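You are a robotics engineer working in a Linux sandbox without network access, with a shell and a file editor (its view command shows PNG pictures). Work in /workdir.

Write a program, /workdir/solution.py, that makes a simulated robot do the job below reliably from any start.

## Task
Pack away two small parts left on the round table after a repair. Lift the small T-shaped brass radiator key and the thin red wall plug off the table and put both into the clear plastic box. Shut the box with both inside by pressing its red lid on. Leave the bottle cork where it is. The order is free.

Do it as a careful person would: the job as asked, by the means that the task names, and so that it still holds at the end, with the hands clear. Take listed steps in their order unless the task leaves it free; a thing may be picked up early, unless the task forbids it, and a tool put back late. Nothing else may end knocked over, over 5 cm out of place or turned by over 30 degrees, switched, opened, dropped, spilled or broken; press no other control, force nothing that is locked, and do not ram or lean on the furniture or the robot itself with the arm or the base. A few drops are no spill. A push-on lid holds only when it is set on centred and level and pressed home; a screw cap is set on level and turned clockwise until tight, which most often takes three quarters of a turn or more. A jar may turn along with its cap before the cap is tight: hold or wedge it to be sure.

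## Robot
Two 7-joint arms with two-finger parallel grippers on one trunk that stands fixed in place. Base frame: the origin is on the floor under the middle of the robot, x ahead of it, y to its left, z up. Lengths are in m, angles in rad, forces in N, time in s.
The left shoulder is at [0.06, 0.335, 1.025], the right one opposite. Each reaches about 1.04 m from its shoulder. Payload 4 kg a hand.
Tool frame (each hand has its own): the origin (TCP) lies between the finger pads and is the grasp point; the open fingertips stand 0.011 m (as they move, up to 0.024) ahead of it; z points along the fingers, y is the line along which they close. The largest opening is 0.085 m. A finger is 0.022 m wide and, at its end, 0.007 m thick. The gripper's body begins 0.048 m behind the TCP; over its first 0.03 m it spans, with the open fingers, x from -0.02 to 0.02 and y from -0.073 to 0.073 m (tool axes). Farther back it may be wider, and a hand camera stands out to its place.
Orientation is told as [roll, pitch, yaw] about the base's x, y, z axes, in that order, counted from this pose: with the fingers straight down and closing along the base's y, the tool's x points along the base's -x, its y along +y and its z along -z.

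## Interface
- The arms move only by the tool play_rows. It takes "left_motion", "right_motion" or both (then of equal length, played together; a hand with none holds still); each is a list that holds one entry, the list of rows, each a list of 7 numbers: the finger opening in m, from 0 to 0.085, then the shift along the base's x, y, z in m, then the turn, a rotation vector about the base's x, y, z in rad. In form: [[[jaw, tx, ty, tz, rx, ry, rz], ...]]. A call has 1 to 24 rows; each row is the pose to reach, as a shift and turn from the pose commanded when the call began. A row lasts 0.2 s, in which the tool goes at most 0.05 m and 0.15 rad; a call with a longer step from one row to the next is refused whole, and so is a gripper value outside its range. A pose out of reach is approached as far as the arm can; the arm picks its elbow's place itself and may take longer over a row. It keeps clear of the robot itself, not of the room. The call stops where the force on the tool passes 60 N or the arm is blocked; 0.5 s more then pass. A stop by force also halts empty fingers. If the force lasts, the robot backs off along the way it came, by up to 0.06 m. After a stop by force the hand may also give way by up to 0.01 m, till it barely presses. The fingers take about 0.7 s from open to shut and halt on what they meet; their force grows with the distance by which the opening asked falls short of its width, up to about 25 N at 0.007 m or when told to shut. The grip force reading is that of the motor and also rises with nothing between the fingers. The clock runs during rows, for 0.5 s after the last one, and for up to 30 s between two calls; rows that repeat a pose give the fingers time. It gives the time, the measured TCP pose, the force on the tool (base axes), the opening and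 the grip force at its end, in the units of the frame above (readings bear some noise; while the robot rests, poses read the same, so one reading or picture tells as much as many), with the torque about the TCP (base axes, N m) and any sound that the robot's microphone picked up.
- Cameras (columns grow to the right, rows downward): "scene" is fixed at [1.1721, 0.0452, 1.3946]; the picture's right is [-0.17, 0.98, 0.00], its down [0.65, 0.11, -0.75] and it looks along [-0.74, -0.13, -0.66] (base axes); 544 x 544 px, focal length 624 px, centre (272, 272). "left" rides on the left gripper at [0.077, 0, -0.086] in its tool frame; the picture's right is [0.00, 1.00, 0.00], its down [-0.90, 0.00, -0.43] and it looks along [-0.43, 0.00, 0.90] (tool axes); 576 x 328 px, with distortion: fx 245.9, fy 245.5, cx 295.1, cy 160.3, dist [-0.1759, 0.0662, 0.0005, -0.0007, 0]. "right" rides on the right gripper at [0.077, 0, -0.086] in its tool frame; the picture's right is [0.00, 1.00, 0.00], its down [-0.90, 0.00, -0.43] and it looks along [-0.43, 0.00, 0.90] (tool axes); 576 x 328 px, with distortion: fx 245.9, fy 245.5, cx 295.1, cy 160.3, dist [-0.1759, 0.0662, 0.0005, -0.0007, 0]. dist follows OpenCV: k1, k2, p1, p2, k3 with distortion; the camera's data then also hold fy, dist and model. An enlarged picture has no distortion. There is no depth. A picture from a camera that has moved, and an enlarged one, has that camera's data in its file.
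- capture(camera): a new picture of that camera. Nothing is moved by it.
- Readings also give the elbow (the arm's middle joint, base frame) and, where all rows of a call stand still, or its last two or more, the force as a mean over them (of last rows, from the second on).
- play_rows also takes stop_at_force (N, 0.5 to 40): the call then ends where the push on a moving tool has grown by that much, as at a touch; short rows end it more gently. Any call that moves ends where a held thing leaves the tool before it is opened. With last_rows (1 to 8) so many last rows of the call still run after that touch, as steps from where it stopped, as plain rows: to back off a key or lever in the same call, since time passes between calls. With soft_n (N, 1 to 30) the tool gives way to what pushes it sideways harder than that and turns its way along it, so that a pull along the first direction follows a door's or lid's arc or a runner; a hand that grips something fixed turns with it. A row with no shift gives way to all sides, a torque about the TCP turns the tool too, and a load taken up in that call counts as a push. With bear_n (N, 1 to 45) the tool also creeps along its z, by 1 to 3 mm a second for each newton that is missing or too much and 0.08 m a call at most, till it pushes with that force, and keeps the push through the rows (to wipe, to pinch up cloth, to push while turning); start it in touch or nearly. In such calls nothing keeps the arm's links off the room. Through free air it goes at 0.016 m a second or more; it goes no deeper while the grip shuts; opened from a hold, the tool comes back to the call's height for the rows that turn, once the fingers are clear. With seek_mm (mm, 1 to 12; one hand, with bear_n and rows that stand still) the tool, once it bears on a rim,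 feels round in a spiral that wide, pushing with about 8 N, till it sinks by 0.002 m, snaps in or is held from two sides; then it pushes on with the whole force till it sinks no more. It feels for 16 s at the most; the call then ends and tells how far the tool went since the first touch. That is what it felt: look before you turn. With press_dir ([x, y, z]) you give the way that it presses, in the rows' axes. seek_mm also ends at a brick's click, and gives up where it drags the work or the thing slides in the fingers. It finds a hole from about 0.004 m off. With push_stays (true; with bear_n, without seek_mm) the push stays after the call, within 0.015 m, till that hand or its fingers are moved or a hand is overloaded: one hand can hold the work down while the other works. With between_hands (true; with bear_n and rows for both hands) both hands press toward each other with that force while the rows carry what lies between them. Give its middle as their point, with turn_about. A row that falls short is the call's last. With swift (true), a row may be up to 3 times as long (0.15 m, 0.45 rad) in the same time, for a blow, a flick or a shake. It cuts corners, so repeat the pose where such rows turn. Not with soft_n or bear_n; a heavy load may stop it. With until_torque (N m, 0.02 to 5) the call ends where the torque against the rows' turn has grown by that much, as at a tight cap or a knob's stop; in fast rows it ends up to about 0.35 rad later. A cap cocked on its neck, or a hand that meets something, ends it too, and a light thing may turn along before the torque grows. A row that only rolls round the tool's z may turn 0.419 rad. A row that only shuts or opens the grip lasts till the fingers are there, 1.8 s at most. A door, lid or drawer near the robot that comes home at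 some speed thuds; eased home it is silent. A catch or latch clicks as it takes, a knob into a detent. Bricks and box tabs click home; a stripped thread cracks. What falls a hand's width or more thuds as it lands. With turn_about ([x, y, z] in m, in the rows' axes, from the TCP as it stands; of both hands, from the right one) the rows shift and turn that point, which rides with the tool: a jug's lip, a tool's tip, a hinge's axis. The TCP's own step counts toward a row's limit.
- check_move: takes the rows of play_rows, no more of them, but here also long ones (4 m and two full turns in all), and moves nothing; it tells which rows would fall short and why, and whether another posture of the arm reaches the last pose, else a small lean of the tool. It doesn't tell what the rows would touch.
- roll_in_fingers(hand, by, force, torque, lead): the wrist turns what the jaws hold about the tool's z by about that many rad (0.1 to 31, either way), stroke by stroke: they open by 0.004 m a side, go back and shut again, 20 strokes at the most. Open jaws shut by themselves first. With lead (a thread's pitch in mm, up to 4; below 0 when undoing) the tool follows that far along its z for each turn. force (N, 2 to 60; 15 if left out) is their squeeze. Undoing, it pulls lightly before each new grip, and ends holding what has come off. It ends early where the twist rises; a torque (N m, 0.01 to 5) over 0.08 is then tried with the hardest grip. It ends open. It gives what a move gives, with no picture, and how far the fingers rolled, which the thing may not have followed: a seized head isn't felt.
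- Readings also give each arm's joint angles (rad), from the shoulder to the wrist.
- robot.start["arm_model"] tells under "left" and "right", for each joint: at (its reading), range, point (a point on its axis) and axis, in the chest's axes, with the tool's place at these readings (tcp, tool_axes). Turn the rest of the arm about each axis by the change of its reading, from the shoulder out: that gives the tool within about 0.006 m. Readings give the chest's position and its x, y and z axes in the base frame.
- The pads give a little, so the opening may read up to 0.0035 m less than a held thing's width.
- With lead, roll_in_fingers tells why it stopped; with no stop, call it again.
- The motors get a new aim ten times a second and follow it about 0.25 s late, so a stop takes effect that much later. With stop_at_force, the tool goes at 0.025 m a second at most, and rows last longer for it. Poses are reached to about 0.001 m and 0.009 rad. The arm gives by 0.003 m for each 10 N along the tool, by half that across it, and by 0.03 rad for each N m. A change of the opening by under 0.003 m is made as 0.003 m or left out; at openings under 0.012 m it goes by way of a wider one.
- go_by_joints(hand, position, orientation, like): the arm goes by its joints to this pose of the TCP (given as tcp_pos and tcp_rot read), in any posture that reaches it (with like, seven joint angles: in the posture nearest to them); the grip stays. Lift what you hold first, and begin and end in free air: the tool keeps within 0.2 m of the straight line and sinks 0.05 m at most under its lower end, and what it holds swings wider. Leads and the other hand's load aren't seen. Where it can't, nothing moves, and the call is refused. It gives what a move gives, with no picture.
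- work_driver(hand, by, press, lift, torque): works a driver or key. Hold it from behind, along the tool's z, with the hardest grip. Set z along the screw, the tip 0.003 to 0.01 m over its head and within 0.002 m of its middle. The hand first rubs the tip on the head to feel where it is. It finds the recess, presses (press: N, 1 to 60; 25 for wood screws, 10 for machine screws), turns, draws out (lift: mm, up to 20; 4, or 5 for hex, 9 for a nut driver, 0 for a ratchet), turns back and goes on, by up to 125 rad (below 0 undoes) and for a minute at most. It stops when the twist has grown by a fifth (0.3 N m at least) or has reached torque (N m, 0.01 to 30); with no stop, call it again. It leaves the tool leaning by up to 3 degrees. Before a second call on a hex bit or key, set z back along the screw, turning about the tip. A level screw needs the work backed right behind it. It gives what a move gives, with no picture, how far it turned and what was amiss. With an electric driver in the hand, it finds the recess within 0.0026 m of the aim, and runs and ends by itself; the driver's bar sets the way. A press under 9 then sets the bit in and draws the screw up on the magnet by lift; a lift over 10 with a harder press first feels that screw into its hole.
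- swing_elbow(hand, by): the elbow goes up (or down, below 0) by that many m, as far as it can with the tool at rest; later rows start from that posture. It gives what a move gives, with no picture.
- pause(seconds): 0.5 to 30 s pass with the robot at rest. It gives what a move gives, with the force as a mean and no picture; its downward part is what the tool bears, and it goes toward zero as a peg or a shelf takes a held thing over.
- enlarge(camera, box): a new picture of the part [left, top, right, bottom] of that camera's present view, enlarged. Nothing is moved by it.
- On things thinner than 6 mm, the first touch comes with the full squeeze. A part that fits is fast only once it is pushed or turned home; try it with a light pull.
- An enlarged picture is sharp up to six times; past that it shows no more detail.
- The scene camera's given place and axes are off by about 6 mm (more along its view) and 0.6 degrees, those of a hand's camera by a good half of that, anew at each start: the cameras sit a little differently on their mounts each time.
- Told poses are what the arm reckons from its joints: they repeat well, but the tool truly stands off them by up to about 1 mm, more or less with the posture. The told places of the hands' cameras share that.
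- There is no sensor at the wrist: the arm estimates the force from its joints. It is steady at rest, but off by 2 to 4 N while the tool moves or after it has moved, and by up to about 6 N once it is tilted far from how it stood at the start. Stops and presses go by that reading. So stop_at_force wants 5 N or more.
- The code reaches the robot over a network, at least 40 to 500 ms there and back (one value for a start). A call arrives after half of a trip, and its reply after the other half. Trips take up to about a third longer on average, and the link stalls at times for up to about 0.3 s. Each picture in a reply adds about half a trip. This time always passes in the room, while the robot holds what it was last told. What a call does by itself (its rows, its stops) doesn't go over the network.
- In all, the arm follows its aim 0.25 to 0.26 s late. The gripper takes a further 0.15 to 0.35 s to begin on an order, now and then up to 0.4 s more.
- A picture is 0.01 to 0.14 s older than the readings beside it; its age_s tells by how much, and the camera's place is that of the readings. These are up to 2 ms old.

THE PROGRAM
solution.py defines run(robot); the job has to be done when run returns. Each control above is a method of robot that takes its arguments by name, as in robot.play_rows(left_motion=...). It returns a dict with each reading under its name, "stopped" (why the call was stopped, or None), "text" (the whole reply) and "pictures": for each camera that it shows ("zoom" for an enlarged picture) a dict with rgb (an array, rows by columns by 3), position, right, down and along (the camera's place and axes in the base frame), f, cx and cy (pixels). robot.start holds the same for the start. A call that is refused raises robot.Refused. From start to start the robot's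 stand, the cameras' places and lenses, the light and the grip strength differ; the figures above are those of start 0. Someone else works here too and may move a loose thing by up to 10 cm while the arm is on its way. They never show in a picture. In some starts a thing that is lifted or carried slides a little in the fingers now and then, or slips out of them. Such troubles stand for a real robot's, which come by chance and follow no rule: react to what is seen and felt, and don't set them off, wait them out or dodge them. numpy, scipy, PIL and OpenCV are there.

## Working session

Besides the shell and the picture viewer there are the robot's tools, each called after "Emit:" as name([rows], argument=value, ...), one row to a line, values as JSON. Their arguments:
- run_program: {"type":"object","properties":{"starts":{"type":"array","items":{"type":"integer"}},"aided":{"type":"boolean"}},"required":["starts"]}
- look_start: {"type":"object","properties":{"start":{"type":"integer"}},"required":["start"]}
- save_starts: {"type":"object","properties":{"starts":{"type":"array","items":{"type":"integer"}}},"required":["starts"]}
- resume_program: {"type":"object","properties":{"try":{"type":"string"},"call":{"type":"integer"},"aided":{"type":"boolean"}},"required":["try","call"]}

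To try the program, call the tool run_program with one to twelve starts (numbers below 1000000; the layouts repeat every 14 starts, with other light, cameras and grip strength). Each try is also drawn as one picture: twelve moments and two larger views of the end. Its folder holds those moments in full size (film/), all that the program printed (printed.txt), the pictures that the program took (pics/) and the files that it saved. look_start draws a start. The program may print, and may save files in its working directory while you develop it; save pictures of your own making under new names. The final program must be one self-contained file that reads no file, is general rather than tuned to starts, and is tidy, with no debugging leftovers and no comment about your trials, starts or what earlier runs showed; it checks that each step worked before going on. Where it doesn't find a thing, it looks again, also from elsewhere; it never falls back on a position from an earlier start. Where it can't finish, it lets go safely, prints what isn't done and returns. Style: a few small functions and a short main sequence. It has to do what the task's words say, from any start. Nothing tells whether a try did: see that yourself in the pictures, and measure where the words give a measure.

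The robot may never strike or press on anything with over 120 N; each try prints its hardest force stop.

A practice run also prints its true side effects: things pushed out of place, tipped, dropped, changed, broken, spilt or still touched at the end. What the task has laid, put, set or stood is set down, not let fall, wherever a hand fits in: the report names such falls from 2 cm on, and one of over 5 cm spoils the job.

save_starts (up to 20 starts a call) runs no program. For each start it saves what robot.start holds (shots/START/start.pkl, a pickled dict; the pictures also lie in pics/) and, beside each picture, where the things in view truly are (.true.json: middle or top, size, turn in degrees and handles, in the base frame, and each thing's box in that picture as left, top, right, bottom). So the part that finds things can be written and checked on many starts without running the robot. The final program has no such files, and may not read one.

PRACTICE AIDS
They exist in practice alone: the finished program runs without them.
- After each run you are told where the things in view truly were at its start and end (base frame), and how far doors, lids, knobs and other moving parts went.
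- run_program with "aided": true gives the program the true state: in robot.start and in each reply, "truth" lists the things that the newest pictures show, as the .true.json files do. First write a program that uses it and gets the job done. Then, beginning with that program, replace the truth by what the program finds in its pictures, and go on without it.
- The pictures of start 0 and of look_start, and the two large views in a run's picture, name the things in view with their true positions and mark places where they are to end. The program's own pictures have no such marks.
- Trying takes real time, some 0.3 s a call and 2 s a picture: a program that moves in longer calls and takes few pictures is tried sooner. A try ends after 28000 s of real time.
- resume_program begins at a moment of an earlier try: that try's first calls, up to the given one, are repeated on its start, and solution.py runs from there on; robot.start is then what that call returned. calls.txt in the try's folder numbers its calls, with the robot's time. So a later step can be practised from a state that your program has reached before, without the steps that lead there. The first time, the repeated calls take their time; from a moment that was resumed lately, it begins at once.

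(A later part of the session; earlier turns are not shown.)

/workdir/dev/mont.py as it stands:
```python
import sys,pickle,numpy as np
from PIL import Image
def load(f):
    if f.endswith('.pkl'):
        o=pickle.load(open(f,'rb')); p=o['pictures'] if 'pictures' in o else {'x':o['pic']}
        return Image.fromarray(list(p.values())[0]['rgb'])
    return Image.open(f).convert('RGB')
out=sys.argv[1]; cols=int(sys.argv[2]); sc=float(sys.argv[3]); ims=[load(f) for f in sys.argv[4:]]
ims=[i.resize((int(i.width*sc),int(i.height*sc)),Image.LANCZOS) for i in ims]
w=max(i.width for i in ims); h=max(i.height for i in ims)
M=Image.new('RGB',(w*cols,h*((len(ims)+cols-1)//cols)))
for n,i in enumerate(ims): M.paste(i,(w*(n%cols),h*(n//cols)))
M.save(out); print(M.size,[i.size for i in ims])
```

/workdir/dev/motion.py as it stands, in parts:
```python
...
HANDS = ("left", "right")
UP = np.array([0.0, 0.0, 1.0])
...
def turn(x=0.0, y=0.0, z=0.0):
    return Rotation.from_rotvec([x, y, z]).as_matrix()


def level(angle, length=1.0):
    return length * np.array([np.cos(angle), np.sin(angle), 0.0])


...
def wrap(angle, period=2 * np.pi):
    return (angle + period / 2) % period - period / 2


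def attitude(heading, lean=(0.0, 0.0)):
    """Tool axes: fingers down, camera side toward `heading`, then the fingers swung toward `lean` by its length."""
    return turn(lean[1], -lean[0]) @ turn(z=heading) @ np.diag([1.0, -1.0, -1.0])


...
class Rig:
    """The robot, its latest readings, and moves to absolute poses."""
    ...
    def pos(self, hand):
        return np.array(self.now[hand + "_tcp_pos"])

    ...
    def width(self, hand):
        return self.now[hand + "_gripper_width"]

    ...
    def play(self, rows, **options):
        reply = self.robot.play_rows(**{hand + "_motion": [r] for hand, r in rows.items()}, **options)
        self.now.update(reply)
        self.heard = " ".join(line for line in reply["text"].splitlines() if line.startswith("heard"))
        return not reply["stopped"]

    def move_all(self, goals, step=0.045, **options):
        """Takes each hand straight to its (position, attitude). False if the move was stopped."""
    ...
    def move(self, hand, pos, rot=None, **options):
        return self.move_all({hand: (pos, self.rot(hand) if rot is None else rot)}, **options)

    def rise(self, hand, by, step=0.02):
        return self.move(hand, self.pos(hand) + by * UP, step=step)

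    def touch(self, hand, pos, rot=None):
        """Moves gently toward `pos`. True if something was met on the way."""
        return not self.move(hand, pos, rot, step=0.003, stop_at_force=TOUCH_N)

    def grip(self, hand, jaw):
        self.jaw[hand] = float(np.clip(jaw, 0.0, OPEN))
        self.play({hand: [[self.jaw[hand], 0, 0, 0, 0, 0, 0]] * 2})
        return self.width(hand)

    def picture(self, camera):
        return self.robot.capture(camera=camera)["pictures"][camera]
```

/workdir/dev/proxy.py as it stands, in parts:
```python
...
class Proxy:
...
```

Emit:
run_program(starts=[0,1,2,3,4,5,6,7,8,9,10,11], aided=true)

```text
start 0: the program ran to its end; ended at 212 s after 144 calls; force stops 0; side effects: none; picture: runs/011_start0/film.png
truly, at the start (base frame, m): radiator key middle [0.64, 0.168, 0.754], turned 0.0 degrees; food box middle [0.75, -0.002, 0.78], turned 0.0 degrees; wall plug middle [0.55, -0.052, 0.753], turned 0.0 degrees
truly, at the end (base frame, m): radiator key middle [0.64, 0.168, 0.754], turned 0.0 degrees; food box middle [0.744, 0.004, 0.78], turned -2.0 degrees; wall plug middle [0.55, -0.052, 0.753], turned 0.0 degrees; lid middle [0.745, -0.066, 0.79], turned 0.0 degrees; cork middle [0.8, 0.198, 0.764], turned 0.0 degrees; dining table middle [0.85, -0.002, 0.375], turned 3.0 degrees
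F6 r10 | (2,-3,8) y-1 t3 | open (2,-4,7) y0 t11 | up (2,-4,7) y0 t11 | touch (3,-4,8) y0 t0 z10.3 | wig (6,-6,5) y1 t8 z8.5 | (7,-6,5) y2 t8 box [-6.  2.] 
lost
lost
lost
lost

start 1: the program ran to its end; ended at 152 s after 80 calls; force stops 0; side effects: food box was pushed out of place; picture: runs/011_start1/film.png
truly, at the start (base frame, m): radiator key middle [0.59, 0.218, 0.754], turned 0.0 degrees; food box middle [0.7, 0.048, 0.78], turned 0.0 degrees; wall plug middle [0.5, -0.002, 0.753], turned 0.0 degrees
truly, at the end (base frame, m): radiator key middle [0.59, 0.218, 0.754], turned 0.0 degrees; food box middle [0.644, 0.045, 0.78], turned 0.0 degrees; wall plug middle [0.5, -0.002, 0.753], turned 0.0 degrees; lid middle [0.664, 0.044, 0.814], turned 0.0 degrees; dining table middle [0.8, 0.048, 0.375], turned 3.0 degrees; cork middle [0.75, 0.248, 0.764], turned 0.0 degrees
F10 r6 | (2,-2,6) y1 t7 | open (1,-1,4) y1 t5 | up (1,0,4) y0 t4 | touch (1,0,4) y0 t4 z5.5 | wig (0,0,-1) y0 t0 z0.2 | (0,0,0) y0 t0 box [ 3. -1.] 
F15 r10 | (0,0,8) y-1 t0 | open (0,0,0) y-1 t0 | up (0,0,0) y-1 t0 | touch (0,0,0) y-1 t0 z0.8 | wig (0,-1,-1) y0 t0 z-0.3 | (1,-1,0) y0 t0 box [-2.  0.] 
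F10 r10 | (3,-1,8) y-1 t1 | open (4,-3,8) y0 t9 | up (4,-3,8) y0 t9 | touch (4,-2,8) y0 t0 z9.0 | wig (26,-1,3) y0 t5 z4.7 | (26,0,3) y0 t5 box [-22.  -5.] 
F6 r6 | (2,0,4) y0 t4 | open (2,0,4) y0 t4 | up (2,0,4) y0 t4 | touch (2,0,4) y0 t4 z4.7 | wig (16,-1,3) y0 t5 z4.0 | (16,-1,3) y0 t5 box [-15.   1.] 
F10 r10 | (2,1,4) y0 t4 | open (2,0,4) y0 t4 | up (2,0,4) y0 t4 | touch (2,0,4) y0 t4 z4.8 | wig (21,-1,3) y0 t5 z3.7 | (20,-1,3) y0 t5 box [-19.   1.]

start 2: the program ran to its end; ended at 134 s after 80 calls; force stops 0; side effects: none; picture: runs/011_start2/film.png
truly, at the start (base frame, m): radiator key middle [0.64, 0.268, 0.754], turned 0.0 degrees; food box middle [0.75, 0.098, 0.78], turned 0.0 degrees; wall plug middle [0.55, 0.048, 0.753], turned 0.0 degrees
truly, at the end (base frame, m): radiator key middle [0.64, 0.268, 0.754], turned 0.0 degrees; food box middle [0.731, 0.093, 0.78], turned 3.0 degrees; wall plug middle [0.55, 0.048, 0.753], turned 0.0 degrees; lid middle [0.731, 0.093, 0.809], turned 3.0 degrees; dining table middle [0.85, 0.098, 0.375], turned 3.0 degrees; cork middle [0.8, 0.298, 0.764], turned 0.0 degrees
F10 r10 | (-1,0,8) y2 t1 | open (-1,0,8) y2 t0 | up (-1,0,8) y2 t0 | touch (0,1,8) y2 t0 z11.1 | wig (9,9,5) y-1 t8 z8.3 | (8,8,5) y-2 t8 box [-11.  -7.] 
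F6 r10 | (0,1,7) y1 t1 | open (0,0,0) y0 t0 | up (0,0,0) y0 t0 | touch (0,0,0) y0 t0 z2.4 | wig (1,-0,-1) y0 t0 z1.8 | (0,0,0) y1 t0 box [-1.  1.] 
F10 r6 | (3,2,8) y-1 t0 | open (3,4,8) y-2 t0 | up (1,-0,4) y-1 t4 | touch (1,-0,4) y-1 t4 z7.2 | wig (1,-0,-1) y0 t0 z1.4 | (0,0,0) y0 t0 box [2. 1.] 
F6 r6 | (1,4,8) y1 t0 | open (1,2,8) y1 t0 | up (1,4,8) y0 t10 | touch (1,4,8) y0 t0 z10.8 | wig (6,6,5) y-1 t8 z8.8 | (5,5,5) y-2 t8 box [-6. -2.] 
F15 r6 | (-1,1,8) y0 t1 | open (1,-0,0) y0 t0 | up (1,-0,0) y0 t0 | touch (0,0,0) y0 t0 z2.3 | wig (0,0,-2) y1 t0 z0.3 | (0,0,-2) y0 t0 box [-2.  0.] heard: snap

start 3: the program ran to its end; ended at 144 s after 80 calls; force stops 0; side effects: none; picture: runs/011_start3/film.png
truly, at the start (base frame, m): radiator key middle [0.64, 0.168, 0.754], turned 0.0 degrees; food box middle [0.75, -0.002, 0.78], turned 0.0 degrees; wall plug middle [0.55, -0.052, 0.753], turned 0.0 degrees; lid middle [0.769, -0.22, 0.763], turned 0.0 degrees
truly, at the end (base frame, m): radiator key middle [0.64, 0.168, 0.754], turned 0.0 degrees; food box middle [0.745, -0.01, 0.78], turned 0.0 degrees; wall plug middle [0.55, -0.052, 0.753], turned 0.0 degrees; lid middle [0.745, -0.01, 0.811], turned 0.0 degrees; dining table middle [0.85, -0.002, 0.375], turned 3.0 degrees; cork middle [0.8, 0.198, 0.764], turned 0.0 degrees
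F15 r10 | (4,1,8) y2 t0 | open (4,1,8) y2 t0 | up (5,2,8) y1 t9 | touch (5,1,8) y1 t0 z9.9 | wig (14,16,5) y-3 t9 z7.5 | (14,14,5) y-3 t9 box [-11. -14.] 
F10 r10 | (-3,3,12) y0 t4 | open (-3,4,9) y1 t10 | up (-3,4,9) y1 t10 | touch (-3,4,9) y1 t10 z11.0 | wig (-27,-1,3) y0 t5 z2.8 | (-28,-1,3) y0 t5 box [27.  5.] 
F6 r10 | (4,-0,8) y0 t0 | open (4,-0,4) y-1 t4 | up (4,-0,4) y-1 t4 | touch (4,-0,4) y-1 t4 z6.8 | wig (22,-0,3) y0 t5 z6.1 | (21,-1,3) y0 t5 box [-18.   1.] 
F10 r6 | (1,-0,4) y0 t4 | open (0,0,0) y0 t0 | up (0,0,0) y0 t0 | touch (0,0,0) y0 t0 z1.0 | wig (1,-0,-1) y0 t0 z0.4 | (-0,-1,0) y0 t0 box [-2.  1.] 
F15 r10 | (0,0,0) y1 t0 | open (0,0,0) y0 t0 | up (0,0,0) y0 t0 | touch (0,0,0) y0 t0 z1.1 | wig (0,0,-1) y0 t0 z0.3 | (0,0,0) y0 t0 box [-2.  2.]

start 4: the program ran to its end; ended at 148 s after 80 calls; force stops 0; side effects: food box was pushed out of place; picture: runs/011_start4/film.png
truly, at the start (base frame, m): radiator key middle [0.59, 0.218, 0.754], turned 0.0 degrees; food box middle [0.7, 0.048, 0.78], turned 0.0 degrees; wall plug middle [0.5, -0.002, 0.753], turned 0.0 degrees; lid middle [0.719, -0.17, 0.763], turned 0.0 degrees
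truly, at the end (base frame, m): radiator key middle [0.59, 0.218, 0.754], turned 0.0 degrees; food box middle [0.63, 0.042, 0.78], turned 0.0 degrees; wall plug middle [0.5, -0.002, 0.753], turned 0.0 degrees; lid middle [0.641, 0.054, 0.816], turned -5.0 degrees; cork middle [0.75, 0.248, 0.764], turned 0.0 degrees; dining table middle [0.8, 0.048, 0.375], turned 3.0 degrees
F6 r10 | (-1,3,8) y1 t0 | open (-1,3,8) y1 t0 | up (-1,4,7) y1 t10 | touch (-1,4,8) y1 t9 z10.0 | wig (1,8,4) y1 t10 z6.5 | (1,6,5) y1 t10 box [-4. -3.] 
F6 r6 | (4,0,4) y-1 t4 | open (3,-1,4) y0 t4 | up (3,-1,4) y0 t4 | touch (4,0,4) y0 t4 z6.0 | wig (13,-1,3) y0 t5 z5.4 | (13,-1,3) y0 t5 box [-11.   5.] 
F6 r10 | (1,1,8) y-1 t0 | open (0,0,8) y-2 t0 | up (0,0,8) y-2 t0 | touch (1,0,8) y-2 t0 z9.1 | wig (21,-1,3) y0 t5 z4.5 | (21,-1,3) y0 t5 box [-24.  -1.] 
F10 r10 | (2,0,4) y0 t4 | open (2,0,4) y0 t4 | up (2,0,4) y0 t4 | touch (3,0,4) y-1 t4 z5.3 | wig (23,-1,3) y0 t5 z3.8 | (23,-1,3) y0 t5 box [-22.   1.] 
F10 r6 | (4,4,8) y-1 t0 | open (5,6,8) y-3 t1 | up (4,5,5) y-2 t7 | touch (4,5,5) y-2 t7 z6.6 | wig (11,12,5) y-6 t8 z5.2 | (11,12,5) y-5 t8 box [-8. -7.]

start 5: the program ran to its end; ended at 217 s after 112 calls; force stops 0; side effects: none; picture: runs/011_start5/film.png
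truly, at the start (base frame, m): radiator key middle [0.64, 0.268, 0.754], turned 0.0 degrees; food box middle [0.75, 0.098, 0.78], turned 0.0 degrees; wall plug middle [0.55, 0.048, 0.753], turned 0.0 degrees; lid middle [0.769, -0.12, 0.763], turned 0.0 degrees
truly, at the end (base frame, m): radiator key middle [0.64, 0.268, 0.754], turned 0.0 degrees; food box middle [0.745, 0.116, 0.78], turned -4.0 degrees; wall plug middle [0.55, 0.048, 0.753], turned 0.0 degrees; lid middle [0.746, 0.059, 0.794], turned -4.0 degrees; cork middle [0.8, 0.298, 0.764], turned 0.0 degrees; dining table middle [0.85, 0.098, 0.375], turned 3.0 degrees
F10 r6 | (0,-1,8) y0 t1 | open (0,0,0) y0 t0 | up (0,0,0) y0 t0 | touch (0,1,0) y0 t0 z3.4 | wig (0,0,-1) y0 t0 z2.3 | (0,0,0) y0 t0 box [-1.  0.] 
F6 r10 | (0,2,8) y0 t0 | open (0,4,8) y-1 t1 | up (-1,3,5) y0 t9 | touch (0,3,5) y0 t9 z8.8 | wig (0,12,4) y0 t11 z7.4 | (-1,10,4) y0 t10 box [-2. -8.] 
F6 r6 | (5,-13,11) y3 t4 | open (5,-18,6) y4 t12 | up (5,-18,6) y4 t12 | touch (5,-18,6) y4 t12 z10.4 | wig (3,-22,5) y8 t12 z8.7 | (3,-24,4) y8 t12 box [ 0. 19.] 
lost
lost

start 6: the program ran to its end; ended at 257 s after 144 calls; force stops 0; side effects: none; picture: runs/011_start6/film.png
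truly, at the start (base frame, m): radiator key middle [0.64, 0.168, 0.754], turned 0.0 degrees; food box middle [0.75, -0.002, 0.78], turned 0.0 degrees; wall plug middle [0.55, -0.052, 0.753], turned 0.0 degrees; lid middle [0.769, -0.22, 0.763], turned 0.0 degrees; cork middle [0.8, 0.198, 0.764], turned 0.0 degrees
truly, at the end (base frame, m): radiator key middle [0.64, 0.168, 0.754], turned 0.0 degrees; food box middle [0.767, 0.004, 0.78], turned -2.0 degrees; wall plug middle [0.55, -0.052, 0.753], turned 0.0 degrees; lid middle [0.756, -0.075, 0.788], turned -6.0 degrees; cork middle [0.8, 0.198, 0.764], turned 0.0 degrees; dining table middle [0.85, -0.002, 0.375], turned 3.0 degrees
F6 r6 | (-3,2,13) y-1 t4 | open (-5,0,7) y0 t7 | up (-5,0,7) y0 t7 | touch (-6,1,7) y0 t7 z8.3 | wig (-17,0,6) y0 t8 z6.8 | (-17,-1,7) y1 t8 box [13.  2.] 
lost
lost
lost
lost

start 7: the program ran to its end; ended at 186 s after 112 calls; force stops 0; side effects: none; picture: runs/011_start7/film.png
truly, at the start (base frame, m): radiator key middle [0.59, 0.218, 0.754], turned 0.0 degrees; food box middle [0.7, 0.048, 0.78], turned 0.0 degrees; wall plug middle [0.5, -0.002, 0.753], turned 0.0 degrees; cork middle [0.75, 0.248, 0.764], turned 0.0 degrees; lid middle [0.719, -0.17, 0.763], turned 0.0 degrees
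truly, at the end (base frame, m): radiator key middle [0.59, 0.218, 0.754], turned 0.0 degrees; food box middle [0.699, 0.049, 0.78], turned 0.0 degrees; wall plug middle [0.5, -0.002, 0.753], turned 0.0 degrees; lid middle [0.697, -0.017, 0.791], turned -1.0 degrees; cork middle [0.75, 0.248, 0.764], turned 0.0 degrees; dining table middle [0.8, 0.048, 0.375], turned 3.0 degrees
F6 r10 | (1,-2,8) y0 t2 | open (0,-4,5) y0 t9 | up (0,-4,5) y0 t9 | touch (0,-4,5) y0 t9 z6.4 | wig (-1,-2,4) y0 t7 z4.9 | (-1,-2,4) y0 t7 box [1. 0.] 
F6 r10 | (-1,-2,6) y-1 t7 | open (-1,-1,5) y-1 t6 | up (-1,-1,4) y-1 t4 | touch (0,0,0) y0 t0 z0.9 | wig (0,0,-1) y0 t0 z0.5 | (0,0,0) y0 t0 box [-2.  1.] 
F10 r6 | (0,-3,8) y0 t1 | open (0,-3,5) y0 t9 | up (0,-3,5) y0 t9 | touch (0,-3,5) y0 t9 z5.9 | wig (-1,-2,4) y0 t7 z4.1 | (-1,-2,4) y0 t7 box [1. 0.] 
lost
lost

start 8: the program ran to its end; ended at 150 s after 87 calls; force stops 0; side effects: none; picture: runs/011_start8/film.png
truly, at the start (base frame, m): radiator key middle [0.64, 0.268, 0.754], turned 0.0 degrees; food box middle [0.75, 0.098, 0.78], turned 0.0 degrees; wall plug middle [0.55, 0.048, 0.753], turned 0.0 degrees
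truly, at the end (base frame, m): radiator key middle [0.64, 0.268, 0.754], turned 0.0 degrees; food box middle [0.704, 0.099, 0.78], turned 0.0 degrees; wall plug middle [0.55, 0.048, 0.753], turned 0.0 degrees; lid middle [0.722, 0.098, 0.814], turned 0.0 degrees; cork middle [0.8, 0.298, 0.764], turned 0.0 degrees; dining table middle [0.85, 0.098, 0.375], turned 3.0 degrees
F15 r10 | (-3,0,15) y-1 t3 | open (-4,0,8) y-1 t7 | up (-4,0,8) y-1 t7 | touch (-4,0,8) y0 t7 z10.0 | wig (-20,-1,3) y0 t5 z4.7 | (-20,-1,3) y0 t5 box [16.  3.] 
F15 r6 | (5,1,8) y0 t0 | open (4,0,4) y0 t4 | up (4,0,4) y0 t4 | touch (4,0,4) y0 t4 z8.3 | wig (14,0,3) y0 t5 z6.9 | (13,-1,3) y0 t5 box [-11.   1.] 
F15 r10 | (4,0,4) y0 t4 | open (3,-1,4) y0 t4 | up (3,-1,4) y0 t4 | touch (4,-1,4) y0 t4 z8.3 | wig (24,0,3) y0 t5 z6.4 | (25,-1,3) y0 t5 box [-21.   0.] 
F10 r6 | (3,0,4) y0 t5 | open (3,0,4) y0 t4 | up (3,0,4) y0 t4 | touch (4,0,4) y0 t4 z7.4 | wig (14,-1,3) y0 t5 z6.3 | (15,0,3) y0 t5 box [-13.   0.] 
F6 r6 | (2,-1,9) y-3 t2 | open (2,-1,8) y-3 t0 | up (2,-1,8) y-3 t0 | touch (2,-1,8) y-3 t0 z10.3 | wig (18,0,3) y0 t5 z5.9 | (18,-1,3) y0 t5 box [-16.  -1.]

start 9: the program ran to its end; ended at 152 s after 80 calls; force stops 0; side effects: none; picture: runs/011_start9/film.png
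truly, at the start (base frame, m): radiator key middle [0.64, 0.168, 0.754], turned 0.0 degrees; food box middle [0.75, -0.002, 0.78], turned 0.0 degrees; wall plug middle [0.55, -0.052, 0.753], turned 0.0 degrees
truly, at the end (base frame, m): radiator key middle [0.64, 0.168, 0.754], turned 0.0 degrees; food box middle [0.763, 0.002, 0.78], turned 2.0 degrees; wall plug middle [0.55, -0.052, 0.753], turned 0.0 degrees; lid middle [0.763, 0.002, 0.811], turned 2.0 degrees; dining table middle [0.85, -0.002, 0.375], turned 3.0 degrees; cork middle [0.8, 0.198, 0.764], turned 0.0 degrees
F6 r6 | (1,-1,2) y0 t3 | open (0,0,0) y0 t0 | up (0,0,0) y0 t0 | touch (0,0,0) y0 t0 z1.5 | wig (-0,-1,-1) y0 t0 z1.2 | (-0,-1,0) y0 t0 box [-3. -1.] 
F6 r6 | (2,4,8) y0 t0 | open (3,5,8) y0 t0 | up (3,5,7) y0 t11 | touch (2,4,8) y0 t0 z10.1 | wig (5,5,5) y-2 t7 z8.6 | (4,5,6) y-2 t7 box [-3.  0.] 
F10 r10 | (-0,-1,9) y2 t2 | open (-0,-3,5) y1 t9 | up (-0,-3,5) y1 t9 | touch (-0,-3,5) y1 t9 z6.7 | wig (0,0,-1) y0 t0 z0.6 | (0,0,0) y0 t0 box [ 3. -3.] 
F10 r10 | (-4,3,12) y1 t4 | open (-4,4,9) y2 t10 | up (-4,4,9) y2 t10 | touch (-4,4,9) y2 t10 z11.3 | wig (-28,-1,3) y0 t5 z2.9 | (-28,-1,3) y0 t5 box [23.  8.] 
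F15 r10 | (-1,0,1) y-1 t1 | open (0,0,0) y-1 t0 | up (0,0,0) y-1 t0 | touch (-0,-1,0) y-1 t0 z2.2 | wig (0,0,-1) y0 t0 z1.5 | (0,0,0) y0 t0 box [-4.  0.]

start 10: the program ran to its end; ended at 147 s after 80 calls; force stops 0; side effects: none; picture: runs/011_start10/film.png
truly, at the start (base frame, m): radiator key middle [0.59, 0.218, 0.754], turned 0.0 degrees; food box middle [0.7, 0.048, 0.78], turned 0.0 degrees; wall plug middle [0.5, -0.002, 0.753], turned 0.0 degrees; cork middle [0.75, 0.248, 0.764], turned 0.0 degrees; lid middle [0.719, -0.17, 0.763], turned 0.0 degrees
truly, at the end (base frame, m): radiator key middle [0.59, 0.218, 0.754], turned 0.0 degrees; food box middle [0.694, 0.062, 0.78], turned 9.0 degrees; wall plug middle [0.5, -0.002, 0.753], turned 0.0 degrees; lid middle [0.694, 0.061, 0.811], turned 9.0 degrees; cork middle [0.75, 0.248, 0.764], turned 0.0 degrees; dining table middle [0.8, 0.048, 0.375], turned 3.0 degrees
F6 r10 | (-1,2,8) y1 t0 | open (-1,0,4) y1 t4 | up (-1,0,4) y1 t4 | touch (0,-1,0) y0 t0 z2.8 | wig (0,0,0) y0 t0 z0.6 | (-0,-1,0) y0 t0 box [-3.  1.] 
F15 r6 | (-0,-1,0) y0 t0 | open (-0,-1,0) y-1 t0 | up (-0,-1,0) y-1 t0 | touch (-0,-1,0) y-1 t0 z1.0 | wig (0,0,0) y0 t0 z0.4 | (-0,-1,0) y0 t0 box [-5. -1.] 
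F10 r6 | (-0,-1,0) y0 t0 | open (-0,-1,0) y0 t0 | up (-0,-1,0) y0 t0 | touch (0,0,0) y0 t0 z1.1 | wig (-0,-1,0) y0 t0 z0.4 | (1,-0,0) y0 t0 box [2. 5.] 
F10 r10 | (-0,-1,0) y0 t0 | open (0,0,0) y0 t0 | up (0,0,0) y0 t0 | touch (0,0,0) y0 t0 z0.7 | wig (-0,-1,0) y0 t0 z0.5 | (-0,-1,0) y0 t0 box [0. 5.] 
F6 r6 | (0,0,0) y0 t0 | open (0,0,0) y0 t0 | up (0,0,0) y0 t0 | touch (0,0,0) y0 t0 z1.5 | wig (0,0,0) y0 t0 z1.1 | (-0,-1,0) y0 t0 box [-1.  0.]

start 11: the program crashed; ended at 7 s after 5 calls; force stops 0; side effects: none; picture: runs/011_start11/film.png
truly, at the start (base frame, m): radiator key middle [0.64, 0.268, 0.754], turned 0.0 degrees; food box middle [0.75, 0.098, 0.78], turned 0.0 degrees; wall plug middle [0.55, 0.048, 0.753], turned 0.0 degrees; cork middle [0.8, 0.298, 0.764], turned 0.0 degrees
truly, at the end (base frame, m): radiator key middle [0.64, 0.268, 0.754], turned 0.0 degrees; food box middle [0.75, 0.098, 0.78], turned 0.0 degrees; wall plug middle [0.55, 0.048, 0.753], turned 0.0 degrees; cork middle [0.8, 0.298, 0.764], turned 0.0 degrees
Traceback (most recent call last):
  File "solution.py", line 164, in run
    l,ly=tp(P,'lid'); ly=wrap(ly,np.pi); up=l[2]>0.79
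         ~~^^^^^^^^^
  File "solution.py", line 150, in tp
    t=P.truth[name]; return np.array(t['centre']),np.radians(t['yaw'])
      ~~~~~~~^^^^^^
KeyError: 'lid'
```

```bash
cd /workdir && cat > dev/e9.py <<'EOF'
TABLE=0.75
def tp(P,name):
    t=P.truth[name]; return np.array(t['centre']),np.radians(t['yaw'])
def park(rig,hand):
    return rig.shoulder[hand]+[0.40,0,0.0],attitude(0,(0.6,0))
def follow(rig,hand,poses,**options):
    p0,R0=rig.pos(hand),rig.rot(hand)
    return rig.play({hand:[[rig.jaw[hand],*(p-p0).tolist(),*Rotation.from_matrix(R@R0.T).as_rotvec().tolist()] for p,R in poses]},**options)
def run(robot):
    rng=np.random.default_rng(int(robot.start['left_tcp_pos'][0]*1e4)*7+int(robot.start['right_tcp_pos'][0]*1e4))
    P=Proxy(robot); rig=Rig(P); hand='right'; ln=0.45
    rig.move_all({h:park(rig,h) for h in HANDS})
    rig.move(hand,np.array([0.6,-0.2,1.0]),attitude(0,(0.6,0)))
    rig.picture('scene'); rig.picture('right'); rig.picture('left')
    def state():
        T=P.truth; b,by=tp(P,'food box'); l,ly=tp(P,'lid')
        d=turn(z=-by)@(l-np.r_[b[:2],TABLE+0.061])*1e3
        return f"({d[0]:.0f},{d[1]:.0f},{d[2]:.0f}) y{np.degrees(wrap(ly-by,np.pi)):.0f} t{T['lid']['tilt']}"
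    for k in range(4):
        l,ly=tp(P,'lid'); ly=wrap(ly,np.pi)
        rot=attitude(ly,level(ly,ln+0.057)[:2])
        tip=l+[0,0,0.005]+turn(z=ly)@[-0.01,-0.042,0]-rot[:,2]*0.023+UP*0.011*np.sin(ln)
        rig.jaw[hand]=0.03
        rig.move(hand,tip+0.025*UP,rot); rig.picture('right')
        if np.linalg.norm(tp(P,'lid')[0]-l)>0.004: rig.rise(hand,0.1); continue
        rig.touch(hand,tip-0.01*UP,rot)
        rig.grip(hand,0)
        rig.rise(hand,0.025,step=0.005)
        rot=attitude(ly,level(ly,ln)[:2])
        rig.move(hand,np.r_[rig.pos(hand)[:2],0.875],rot,step=0.02)
        rig.move(hand,rig.pos(hand)+[0,0.08,0],rot,step=0.02)
        if rig.width(hand)>0.005: break
        rig.rise(hand,0.05); rig.picture('right')
    rig.picture('scene')
    l,ly=tp(P,'lid'); ly=wrap(ly,np.pi)
    R=turn(z=-ly)@rot
    for trial in range(10):
        b,by=tp(P,'food box'); by=wrap(by,np.pi); l,ly=tp(P,'lid'); ly=wrap(ly,np.pi)
        if rig.width(hand)<0.005 or P.truth['lid']['tilt']>1: print('lost/tilted',P.truth['lid']['tilt']); break
        off=turn(z=-ly)@(rig.pos(hand)-l)
        err=rng.uniform(-1,1,3)*[2.5,2.5,0.7]; dyaw=rng.uniform(-0.02,0.02)
        seat=np.r_[b[:2],TABLE+0.061]+err*1e-3; by+=dyaw
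        sx=int(rng.choice([1,1,-1])); depth=int(rng.choice([3,5])); push=float(rng.choice([2,5]))
        corner=np.array([0.075*sx,0.038,0])
        def at(x,y,z,k):
            Q=turn(-(depth+1.5)/76*k,sx*(depth+1.5)/150*k)
            return seat+turn(z=by)@(np.array([x*sx,y,z])*1e-3+corner+Q@(off-corner)),turn(z=by)@Q@R
        h=8-depth
        x0=5 if sx>0 else 0
        rig.move(hand,*at(5 if sx>0 else -2.5,5,22,1),step=0.03)
        if sx<0:
            keys=[(-2.5,5,22,1),(-2.5,5,h+6,1),(5,5,h+6,1),(5,5,h,1)]; n=[3,3,3]
        else:
            keys=[(5,5,22,1),(5,5,h,1)]; n=[6]
        def path(keys,n): return [at(*(np.array(a)+(np.array(c)-a)*i/m)) for a,c,m in zip(keys,keys[1:],n) for i in range(1,m+1)]
        ok=follow(rig,hand,path(keys,n),stop_at_force=6); s1=state()
        keys=[(5,5,h,1),(5,-3,h,1),(-3,-4,h,1),(-3-push,-4-push,h,0),(-3-push*1.3,-4-push*1.3,-4,0)]
        ok2=follow(rig,hand,path(keys,[4,4,10,6]),stop_at_force=6); s2=state()
        z=(rig.pos(hand)-seat-off)[2]*1e3+err[2]
        print(f'sx{sx} d{depth} p{push:.0f} e{np.round(err,1)} {dyaw:.3f} {ok:d}{ok2:d}| {s1} | {s2} z{z:.1f} box',np.round((tp(P,'food box')[0]-b)[:2]*1e3),'OK' if tp(P,'lid')[0][2]<0.8125 and P.truth['lid']['tilt']<2 else 'FAIL')
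        rig.rise(hand,0.03,step=0.005)
        rig.move(hand,rig.pos(hand),turn(z=by)@R)
EOF
cat dev/motion.py dev/proxy.py dev/e9.py > solution.py
```

```text
(no output)
```

Emit:
run_program(starts=[0,1,2,3,4,5,6,7,8,9,10,11], aided=true)

```text
start 0: the program ran to its end; ended at 57 s after 29 calls; force stops 0; side effects: food box/cap is still touched; picture: runs/012_start0/film.png
truly, at the start (base frame, m): radiator key middle [0.64, 0.168, 0.754], turned 0.0 degrees; food box middle [0.75, -0.002, 0.78], turned 0.0 degrees; wall plug middle [0.55, -0.052, 0.753], turned 0.0 degrees
truly, at the end (base frame, m): radiator key middle [0.64, 0.168, 0.754], turned 0.0 degrees; food box middle [0.725, -0.026, 0.78], turned 0.0 degrees; wall plug middle [0.55, -0.052, 0.753], turned 0.0 degrees; lid middle [0.726, -0.03, 0.843], turned 1.0 degrees; dining table middle [0.85, -0.002, 0.375], turned 3.0 degrees; cork middle [0.8, 0.198, 0.764], turned 0.0 degrees
sx1 d5 p5 e[ 1.6 -2.  -0.4] 0.001 11| (7,4,11) y0 t5 | (0,0,0) y0 t0 z-0.9 box [ -7. -12.] OK
sx1 d3 p5 e[ 1.3  1.4 -0.5] -0.019 11| (5,8,9) y-1 t3 | (0,-1,0) y1 t1 z-0.2 box [-8. -7.] OK
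sx1 d3 p2 e[-1.4 -2.   0.3] 0.006 11| (5,3,10) y1 t3 | (0,-5,5) y1 t9 z-1.0 box [-6. -4.] FAIL
lost/tilted 8

start 1: the program ran to its end; ended at 75 s after 34 calls; force stops 0; side effects: food box/cap is still touched; picture: runs/012_start1/film.png
truly, at the start (base frame, m): radiator key middle [0.59, 0.218, 0.754], turned 0.0 degrees; food box middle [0.7, 0.048, 0.78], turned 0.0 degrees; wall plug middle [0.5, -0.002, 0.753], turned 0.0 degrees
truly, at the end (base frame, m): radiator key middle [0.59, 0.218, 0.754], turned 0.0 degrees; food box middle [0.683, 0.012, 0.78], turned -3.0 degrees; wall plug middle [0.5, -0.002, 0.753], turned 0.0 degrees; lid middle [0.684, 0.012, 0.845], turned -3.0 degrees; dining table middle [0.8, 0.048, 0.375], turned 3.0 degrees; cork middle [0.75, 0.248, 0.764], turned 0.0 degrees
sx1 d3 p5 e[ 1.4 -1.6  0.4] -0.013 11| (7,3,9) y-1 t4 | (0,0,0) y0 t0 z-0.2 box [ -7. -11.] OK
sx1 d3 p2 e[-2.4  0.7  0.6] -0.008 10| (3,6,9) y-1 t4 | (0,0,0) y0 t0 z0.1 box [-8. -5.] OK
sx1 d3 p5 e[ 2.1  0.6 -0.4] -0.003 10| (7,4,9) y-1 t4 | (-1,-0,0) y0 t0 z-0.3 box [ -7. -10.] OK
sx-1 d3 p5 e[-0.2 -0.1  0.1] 0.003 10| (-1,5,10) y0 t3 | (1,0,4) y0 t4 z4.6 box [  6. -10.] FAIL
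lost/tilted 4

start 2: the program ran to its end; ended at 32 s after 19 calls; force stops 0; side effects: food box/cap is still touched; picture: runs/012_start2/film.png
truly, at the start (base frame, m): radiator key middle [0.64, 0.268, 0.754], turned 0.0 degrees; food box middle [0.75, 0.098, 0.78], turned 0.0 degrees; wall plug middle [0.55, 0.048, 0.753], turned 0.0 degrees
truly, at the end (base frame, m): radiator key middle [0.64, 0.268, 0.754], turned 0.0 degrees; food box middle [0.744, 0.096, 0.78], turned -1.0 degrees; wall plug middle [0.55, 0.048, 0.753], turned 0.0 degrees; lid middle [0.745, 0.092, 0.842], turned 1.0 degrees; dining table middle [0.85, 0.098, 0.375], turned 3.0 degrees; cork middle [0.8, 0.298, 0.764], turned 0.0 degrees
sx1 d3 p2 e[-0.6 -0.2  0.6] 0.014 11| (5,5,10) y1 t4 | (0,-4,6) y2 t4 z1.8 box [-4. -2.] FAIL
lost/tilted 4

start 3: the program ran to its end; ended at 60 s after 37 calls; force stops 0; side effects: food box/cap is still touched; picture: runs/012_start3/film.png
truly, at the start (base frame, m): radiator key middle [0.64, 0.168, 0.754], turned 0.0 degrees; food box middle [0.75, -0.002, 0.78], turned 0.0 degrees; wall plug middle [0.55, -0.052, 0.753], turned 0.0 degrees; lid middle [0.769, -0.22, 0.763], turned 0.0 degrees
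truly, at the end (base frame, m): radiator key middle [0.64, 0.168, 0.754], turned 0.0 degrees; food box middle [0.762, -0.01, 0.78], turned 2.0 degrees; wall plug middle [0.55, -0.052, 0.753], turned 0.0 degrees; lid middle [0.761, -0.011, 0.842], turned 2.0 degrees; dining table middle [0.85, -0.002, 0.375], turned 3.0 degrees; cork middle [0.8, 0.198, 0.764], turned 0.0 degrees
sx-1 d3 p5 e[2.4 0.6 0.4] 0.012 10| (-2,6,13) y1 t4 | (-0,-1,2) y-1 t3 z-0.8 box [12. -8.] FAIL
lost/tilted 3

start 4: the program ran to its end; ended at 50 s after 24 calls; force stops 0; side effects: food box/cap is still touched; picture: runs/012_start4/film.png
truly, at the start (base frame, m): radiator key middle [0.59, 0.218, 0.754], turned 0.0 degrees; food box middle [0.7, 0.048, 0.78], turned 0.0 degrees; wall plug middle [0.5, -0.002, 0.753], turned 0.0 degrees; lid middle [0.719, -0.17, 0.763], turned 0.0 degrees
truly, at the end (base frame, m): radiator key middle [0.59, 0.218, 0.754], turned 0.0 degrees; food box middle [0.693, 0.032, 0.78], turned 0.0 degrees; wall plug middle [0.5, -0.002, 0.753], turned 0.0 degrees; lid middle [0.693, 0.032, 0.839], turned 0.0 degrees; dining table middle [0.8, 0.048, 0.375], turned 3.0 degrees; cork middle [0.75, 0.248, 0.764], turned 0.0 degrees
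sx1 d5 p5 e[-0.2  1.8  0. ] 0.006 11| (5,6,9) y1 t6 | (0,-1,0) y1 t0 z-0.3 box [-9. -8.] OK
sx-1 d3 p2 e[-2.1 -1.3 -0.3] -0.006 11| (-6,4,12) y0 t5 | (0,0,2) y0 t3 z-0.5 box [ 3. -6.] FAIL
lost/tilted 3

start 5: the program ran to its end; ended at 66 s after 29 calls; force stops 0; side effects: food box/cap is still touched; picture: runs/012_start5/film.png
truly, at the start (base frame, m): radiator key middle [0.64, 0.268, 0.754], turned 0.0 degrees; food box middle [0.75, 0.098, 0.78], turned 0.0 degrees; wall plug middle [0.55, 0.048, 0.753], turned 0.0 degrees; lid middle [0.769, -0.12, 0.763], turned 0.0 degrees
truly, at the end (base frame, m): radiator key middle [0.64, 0.268, 0.754], turned 0.0 degrees; food box middle [0.739, 0.072, 0.78], turned -1.0 degrees; wall plug middle [0.55, 0.048, 0.753], turned 0.0 degrees; lid middle [0.739, 0.072, 0.839], turned -1.0 degrees; dining table middle [0.85, 0.098, 0.375], turned 3.0 degrees; cork middle [0.8, 0.298, 0.764], turned 0.0 degrees
sx1 d5 p5 e[ 0.4 -0.7 -0.1] -0.001 11| (6,5,9) y0 t5 | (0,0,0) y0 t1 z-0.6 box [ -8. -11.] OK
sx1 d5 p2 e[-0.6  0.4  0.2] -0.009 10| (5,7,9) y-1 t5 | (-0,1,7) y0 t0 z7.0 box [-6. -6.] FAIL
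sx-1 d5 p2 e[-0.6 -1.2  0.6] -0.001 11| (-5,6,12) y0 t6 | (0,0,2) y0 t4 z0.2 box [ 5. -8.] FAIL
lost/tilted 4

start 6: the program ran to its end; ended at 76 s after 34 calls; force stops 0; side effects: food box/cap is still touched; picture: runs/012_start6/film.png
truly, at the start (base frame, m): radiator key middle [0.64, 0.168, 0.754], turned 0.0 degrees; food box middle [0.75, -0.002, 0.78], turned 0.0 degrees; wall plug middle [0.55, -0.052, 0.753], turned 0.0 degrees; lid middle [0.769, -0.22, 0.763], turned 0.0 degrees; cork middle [0.8, 0.198, 0.764], turned 0.0 degrees
truly, at the end (base frame, m): radiator key middle [0.64, 0.168, 0.754], turned 0.0 degrees; food box middle [0.731, -0.031, 0.78], turned -1.0 degrees; wall plug middle [0.55, -0.052, 0.753], turned 0.0 degrees; lid middle [0.731, -0.031, 0.843], turned -1.0 degrees; dining table middle [0.85, -0.002, 0.375], turned 3.0 degrees; cork middle [0.8, 0.198, 0.764], turned 0.0 degrees
sx1 d3 p2 e[-2.2  0.7 -0.2] -0.007 11| (4,4,9) y-1 t4 | (0,0,0) y0 t0 z0.1 box [-8. -6.] OK
sx1 d3 p2 e[-0.5  2.1 -0.7] 0.009 11| (5,7,9) y0 t4 | (0,-1,0) y0 t0 z-0.5 box [-5. -4.] OK
sx1 d5 p5 e[-0.6  1.4  0.5] 0.001 11| (6,6,10) y0 t5 | (-1,-0,0) y0 t0 z-0.7 box [-8. -9.] OK
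sx-1 d3 p5 e[-1.9  1.5 -0.2] -0.001 10| (-5,6,13) y0 t5 | (0,0,2) y0 t3 z-0.7 box [ 6. -8.] FAIL
lost/tilted 4

start 7: the program ran to its end; ended at 39 s after 19 calls; force stops 0; side effects: food box/cap is still touched; picture: runs/012_start7/film.png
truly, at the start (base frame, m): radiator key middle [0.59, 0.218, 0.754], turned 0.0 degrees; food box middle [0.7, 0.048, 0.78], turned 0.0 degrees; wall plug middle [0.5, -0.002, 0.753], turned 0.0 degrees; cork middle [0.75, 0.248, 0.764], turned 0.0 degrees; lid middle [0.719, -0.17, 0.763], turned 0.0 degrees
truly, at the end (base frame, m): radiator key middle [0.59, 0.218, 0.754], turned 0.0 degrees; food box middle [0.71, 0.037, 0.78], turned 2.0 degrees; wall plug middle [0.5, -0.002, 0.753], turned 0.0 degrees; lid middle [0.71, 0.037, 0.842], turned 2.0 degrees; dining table middle [0.8, 0.048, 0.375], turned 3.0 degrees; cork middle [0.75, 0.248, 0.764], turned 0.0 degrees
sx-1 d3 p5 e[ 0.4 -2.1 -0.1] 0.019 10| (-3,3,12) y2 t5 | (0,0,2) y0 t3 z0.3 box [ 10. -11.] FAIL
lost/tilted 3

start 8: the program ran to its end; ended at 23 s after 14 calls; force stops 0; side effects: food box/cap is still touched; picture: runs/012_start8/film.png
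truly, at the start (base frame, m): radiator key middle [0.64, 0.268, 0.754], turned 0.0 degrees; food box middle [0.75, 0.098, 0.78], turned 0.0 degrees; wall plug middle [0.55, 0.048, 0.753], turned 0.0 degrees
truly, at the end (base frame, m): radiator key middle [0.64, 0.268, 0.754], turned 0.0 degrees; food box middle [0.75, 0.098, 0.78], turned 0.0 degrees; wall plug middle [0.55, 0.048, 0.753], turned 0.0 degrees; lid middle [0.768, -0.039, 0.84], turned 0.0 degrees; dining table middle [0.85, 0.098, 0.375], turned 3.0 degrees; cork middle [0.8, 0.298, 0.764], turned 0.0 degrees
lost/tilted 4

start 9: the program ran to its end; ended at 62 s after 33 calls; force stops 0; side effects: food box/cap is still touched; picture: runs/012_start9/film.png
truly, at the start (base frame, m): radiator key middle [0.64, 0.168, 0.754], turned 0.0 degrees; food box middle [0.75, -0.002, 0.78], turned 0.0 degrees; wall plug middle [0.55, -0.052, 0.753], turned 0.0 degrees
truly, at the end (base frame, m): radiator key middle [0.64, 0.168, 0.754], turned 0.0 degrees; food box middle [0.747, -0.018, 0.78], turned 0.0 degrees; wall plug middle [0.55, -0.052, 0.753], turned 0.0 degrees; lid middle [0.748, -0.019, 0.844], turned 0.0 degrees; dining table middle [0.85, -0.002, 0.375], turned 3.0 degrees; cork middle [0.8, 0.198, 0.764], turned 0.0 degrees
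sx1 d5 p2 e[-1.5 -0.8  0.2] -0.014 11| (4,5,9) y-1 t6 | (0,-1,0) y-1 t0 z-0.5 box [-6. -6.] OK
sx-1 d5 p5 e[-0.4 -0.2 -0. ] -0.010 10| (-2,5,10) y0 t5 | (2,-1,4) y0 t5 z6.0 box [ 4. -8.] FAIL
lost/tilted 5

start 10: the program ran to its end; ended at 35 s after 19 calls; force stops 0; side effects: food box/cap is still touched; picture: runs/012_start10/film.png
truly, at the start (base frame, m): radiator key middle [0.59, 0.218, 0.754], turned 0.0 degrees; food box middle [0.7, 0.048, 0.78], turned 0.0 degrees; wall plug middle [0.5, -0.002, 0.753], turned 0.0 degrees; cork middle [0.75, 0.248, 0.764], turned 0.0 degrees; lid middle [0.719, -0.17, 0.763], turned 0.0 degrees
truly, at the end (base frame, m): radiator key middle [0.59, 0.218, 0.754], turned 0.0 degrees; food box middle [0.705, 0.044, 0.78], turned 1.0 degrees; wall plug middle [0.5, -0.002, 0.753], turned 0.0 degrees; lid middle [0.704, 0.044, 0.839], turned 2.0 degrees; dining table middle [0.8, 0.048, 0.375], turned 3.0 degrees; cork middle [0.75, 0.248, 0.764], turned 0.0 degrees
sx-1 d3 p2 e[-1.3  1.3  0.6] 0.010 11| (-5,8,13) y0 t5 | (0,0,2) y0 t3 z-0.3 box [ 5. -4.] FAIL
lost/tilted 3

start 11: the program ran to its end; ended at 34 s after 19 calls; force stops 0; side effects: food box/cap is still touched; picture: runs/012_start11/film.png
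truly, at the start (base frame, m): radiator key middle [0.64, 0.268, 0.754], turned 0.0 degrees; food box middle [0.75, 0.098, 0.78], turned 0.0 degrees; wall plug middle [0.55, 0.048, 0.753], turned 0.0 degrees; cork middle [0.8, 0.298, 0.764], turned 0.0 degrees
truly, at the end (base frame, m): radiator key middle [0.64, 0.268, 0.754], turned 0.0 degrees; food box middle [0.747, 0.096, 0.78], turned -1.0 degrees; wall plug middle [0.55, 0.048, 0.753], turned 0.0 degrees; lid middle [0.747, 0.093, 0.845], turned 0.0 degrees; dining table middle [0.85, 0.098, 0.375], turned 3.0 degrees; cork middle [0.8, 0.298, 0.764], turned 0.0 degrees
sx1 d3 p2 e[1.2 2.  0.5] 0.014 10| (6,7,10) y1 t4 | (0,-3,5) y1 t9 z-1.6 box [-2. -2.] FAIL
lost/tilted 8
```

```bash
cd /workdir && python dev/mont.py /tmp/m.png 3 1 $(for s in 3 4 5 6 7 8 9 10 11 12 13 14; do ls runs/009_start$s/*right_lid_held.pkl | tail -1; done) && python dev/mont.py /tmp/m2.png 3 1 $(for s in 3 4 5 6 7 8 9 10 11 12 13 14; do ls runs/009_start$s/*watch_lid.pkl | head -1; done)
```

```text
(1728, 1312) [(576, 328), (576, 328), (576, 328), (576, 328), (576, 328), (576, 328), (576, 328), (576, 328), (576, 328), (576, 328), (576, 328), (576, 328)]
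(1728, 1312) [(576, 328), (576, 328), (576, 328), (576, 328), (576, 328), (576, 328), (576, 328), (576, 328), (576, 328), (576, 328), (576, 328), (576, 328)]
```

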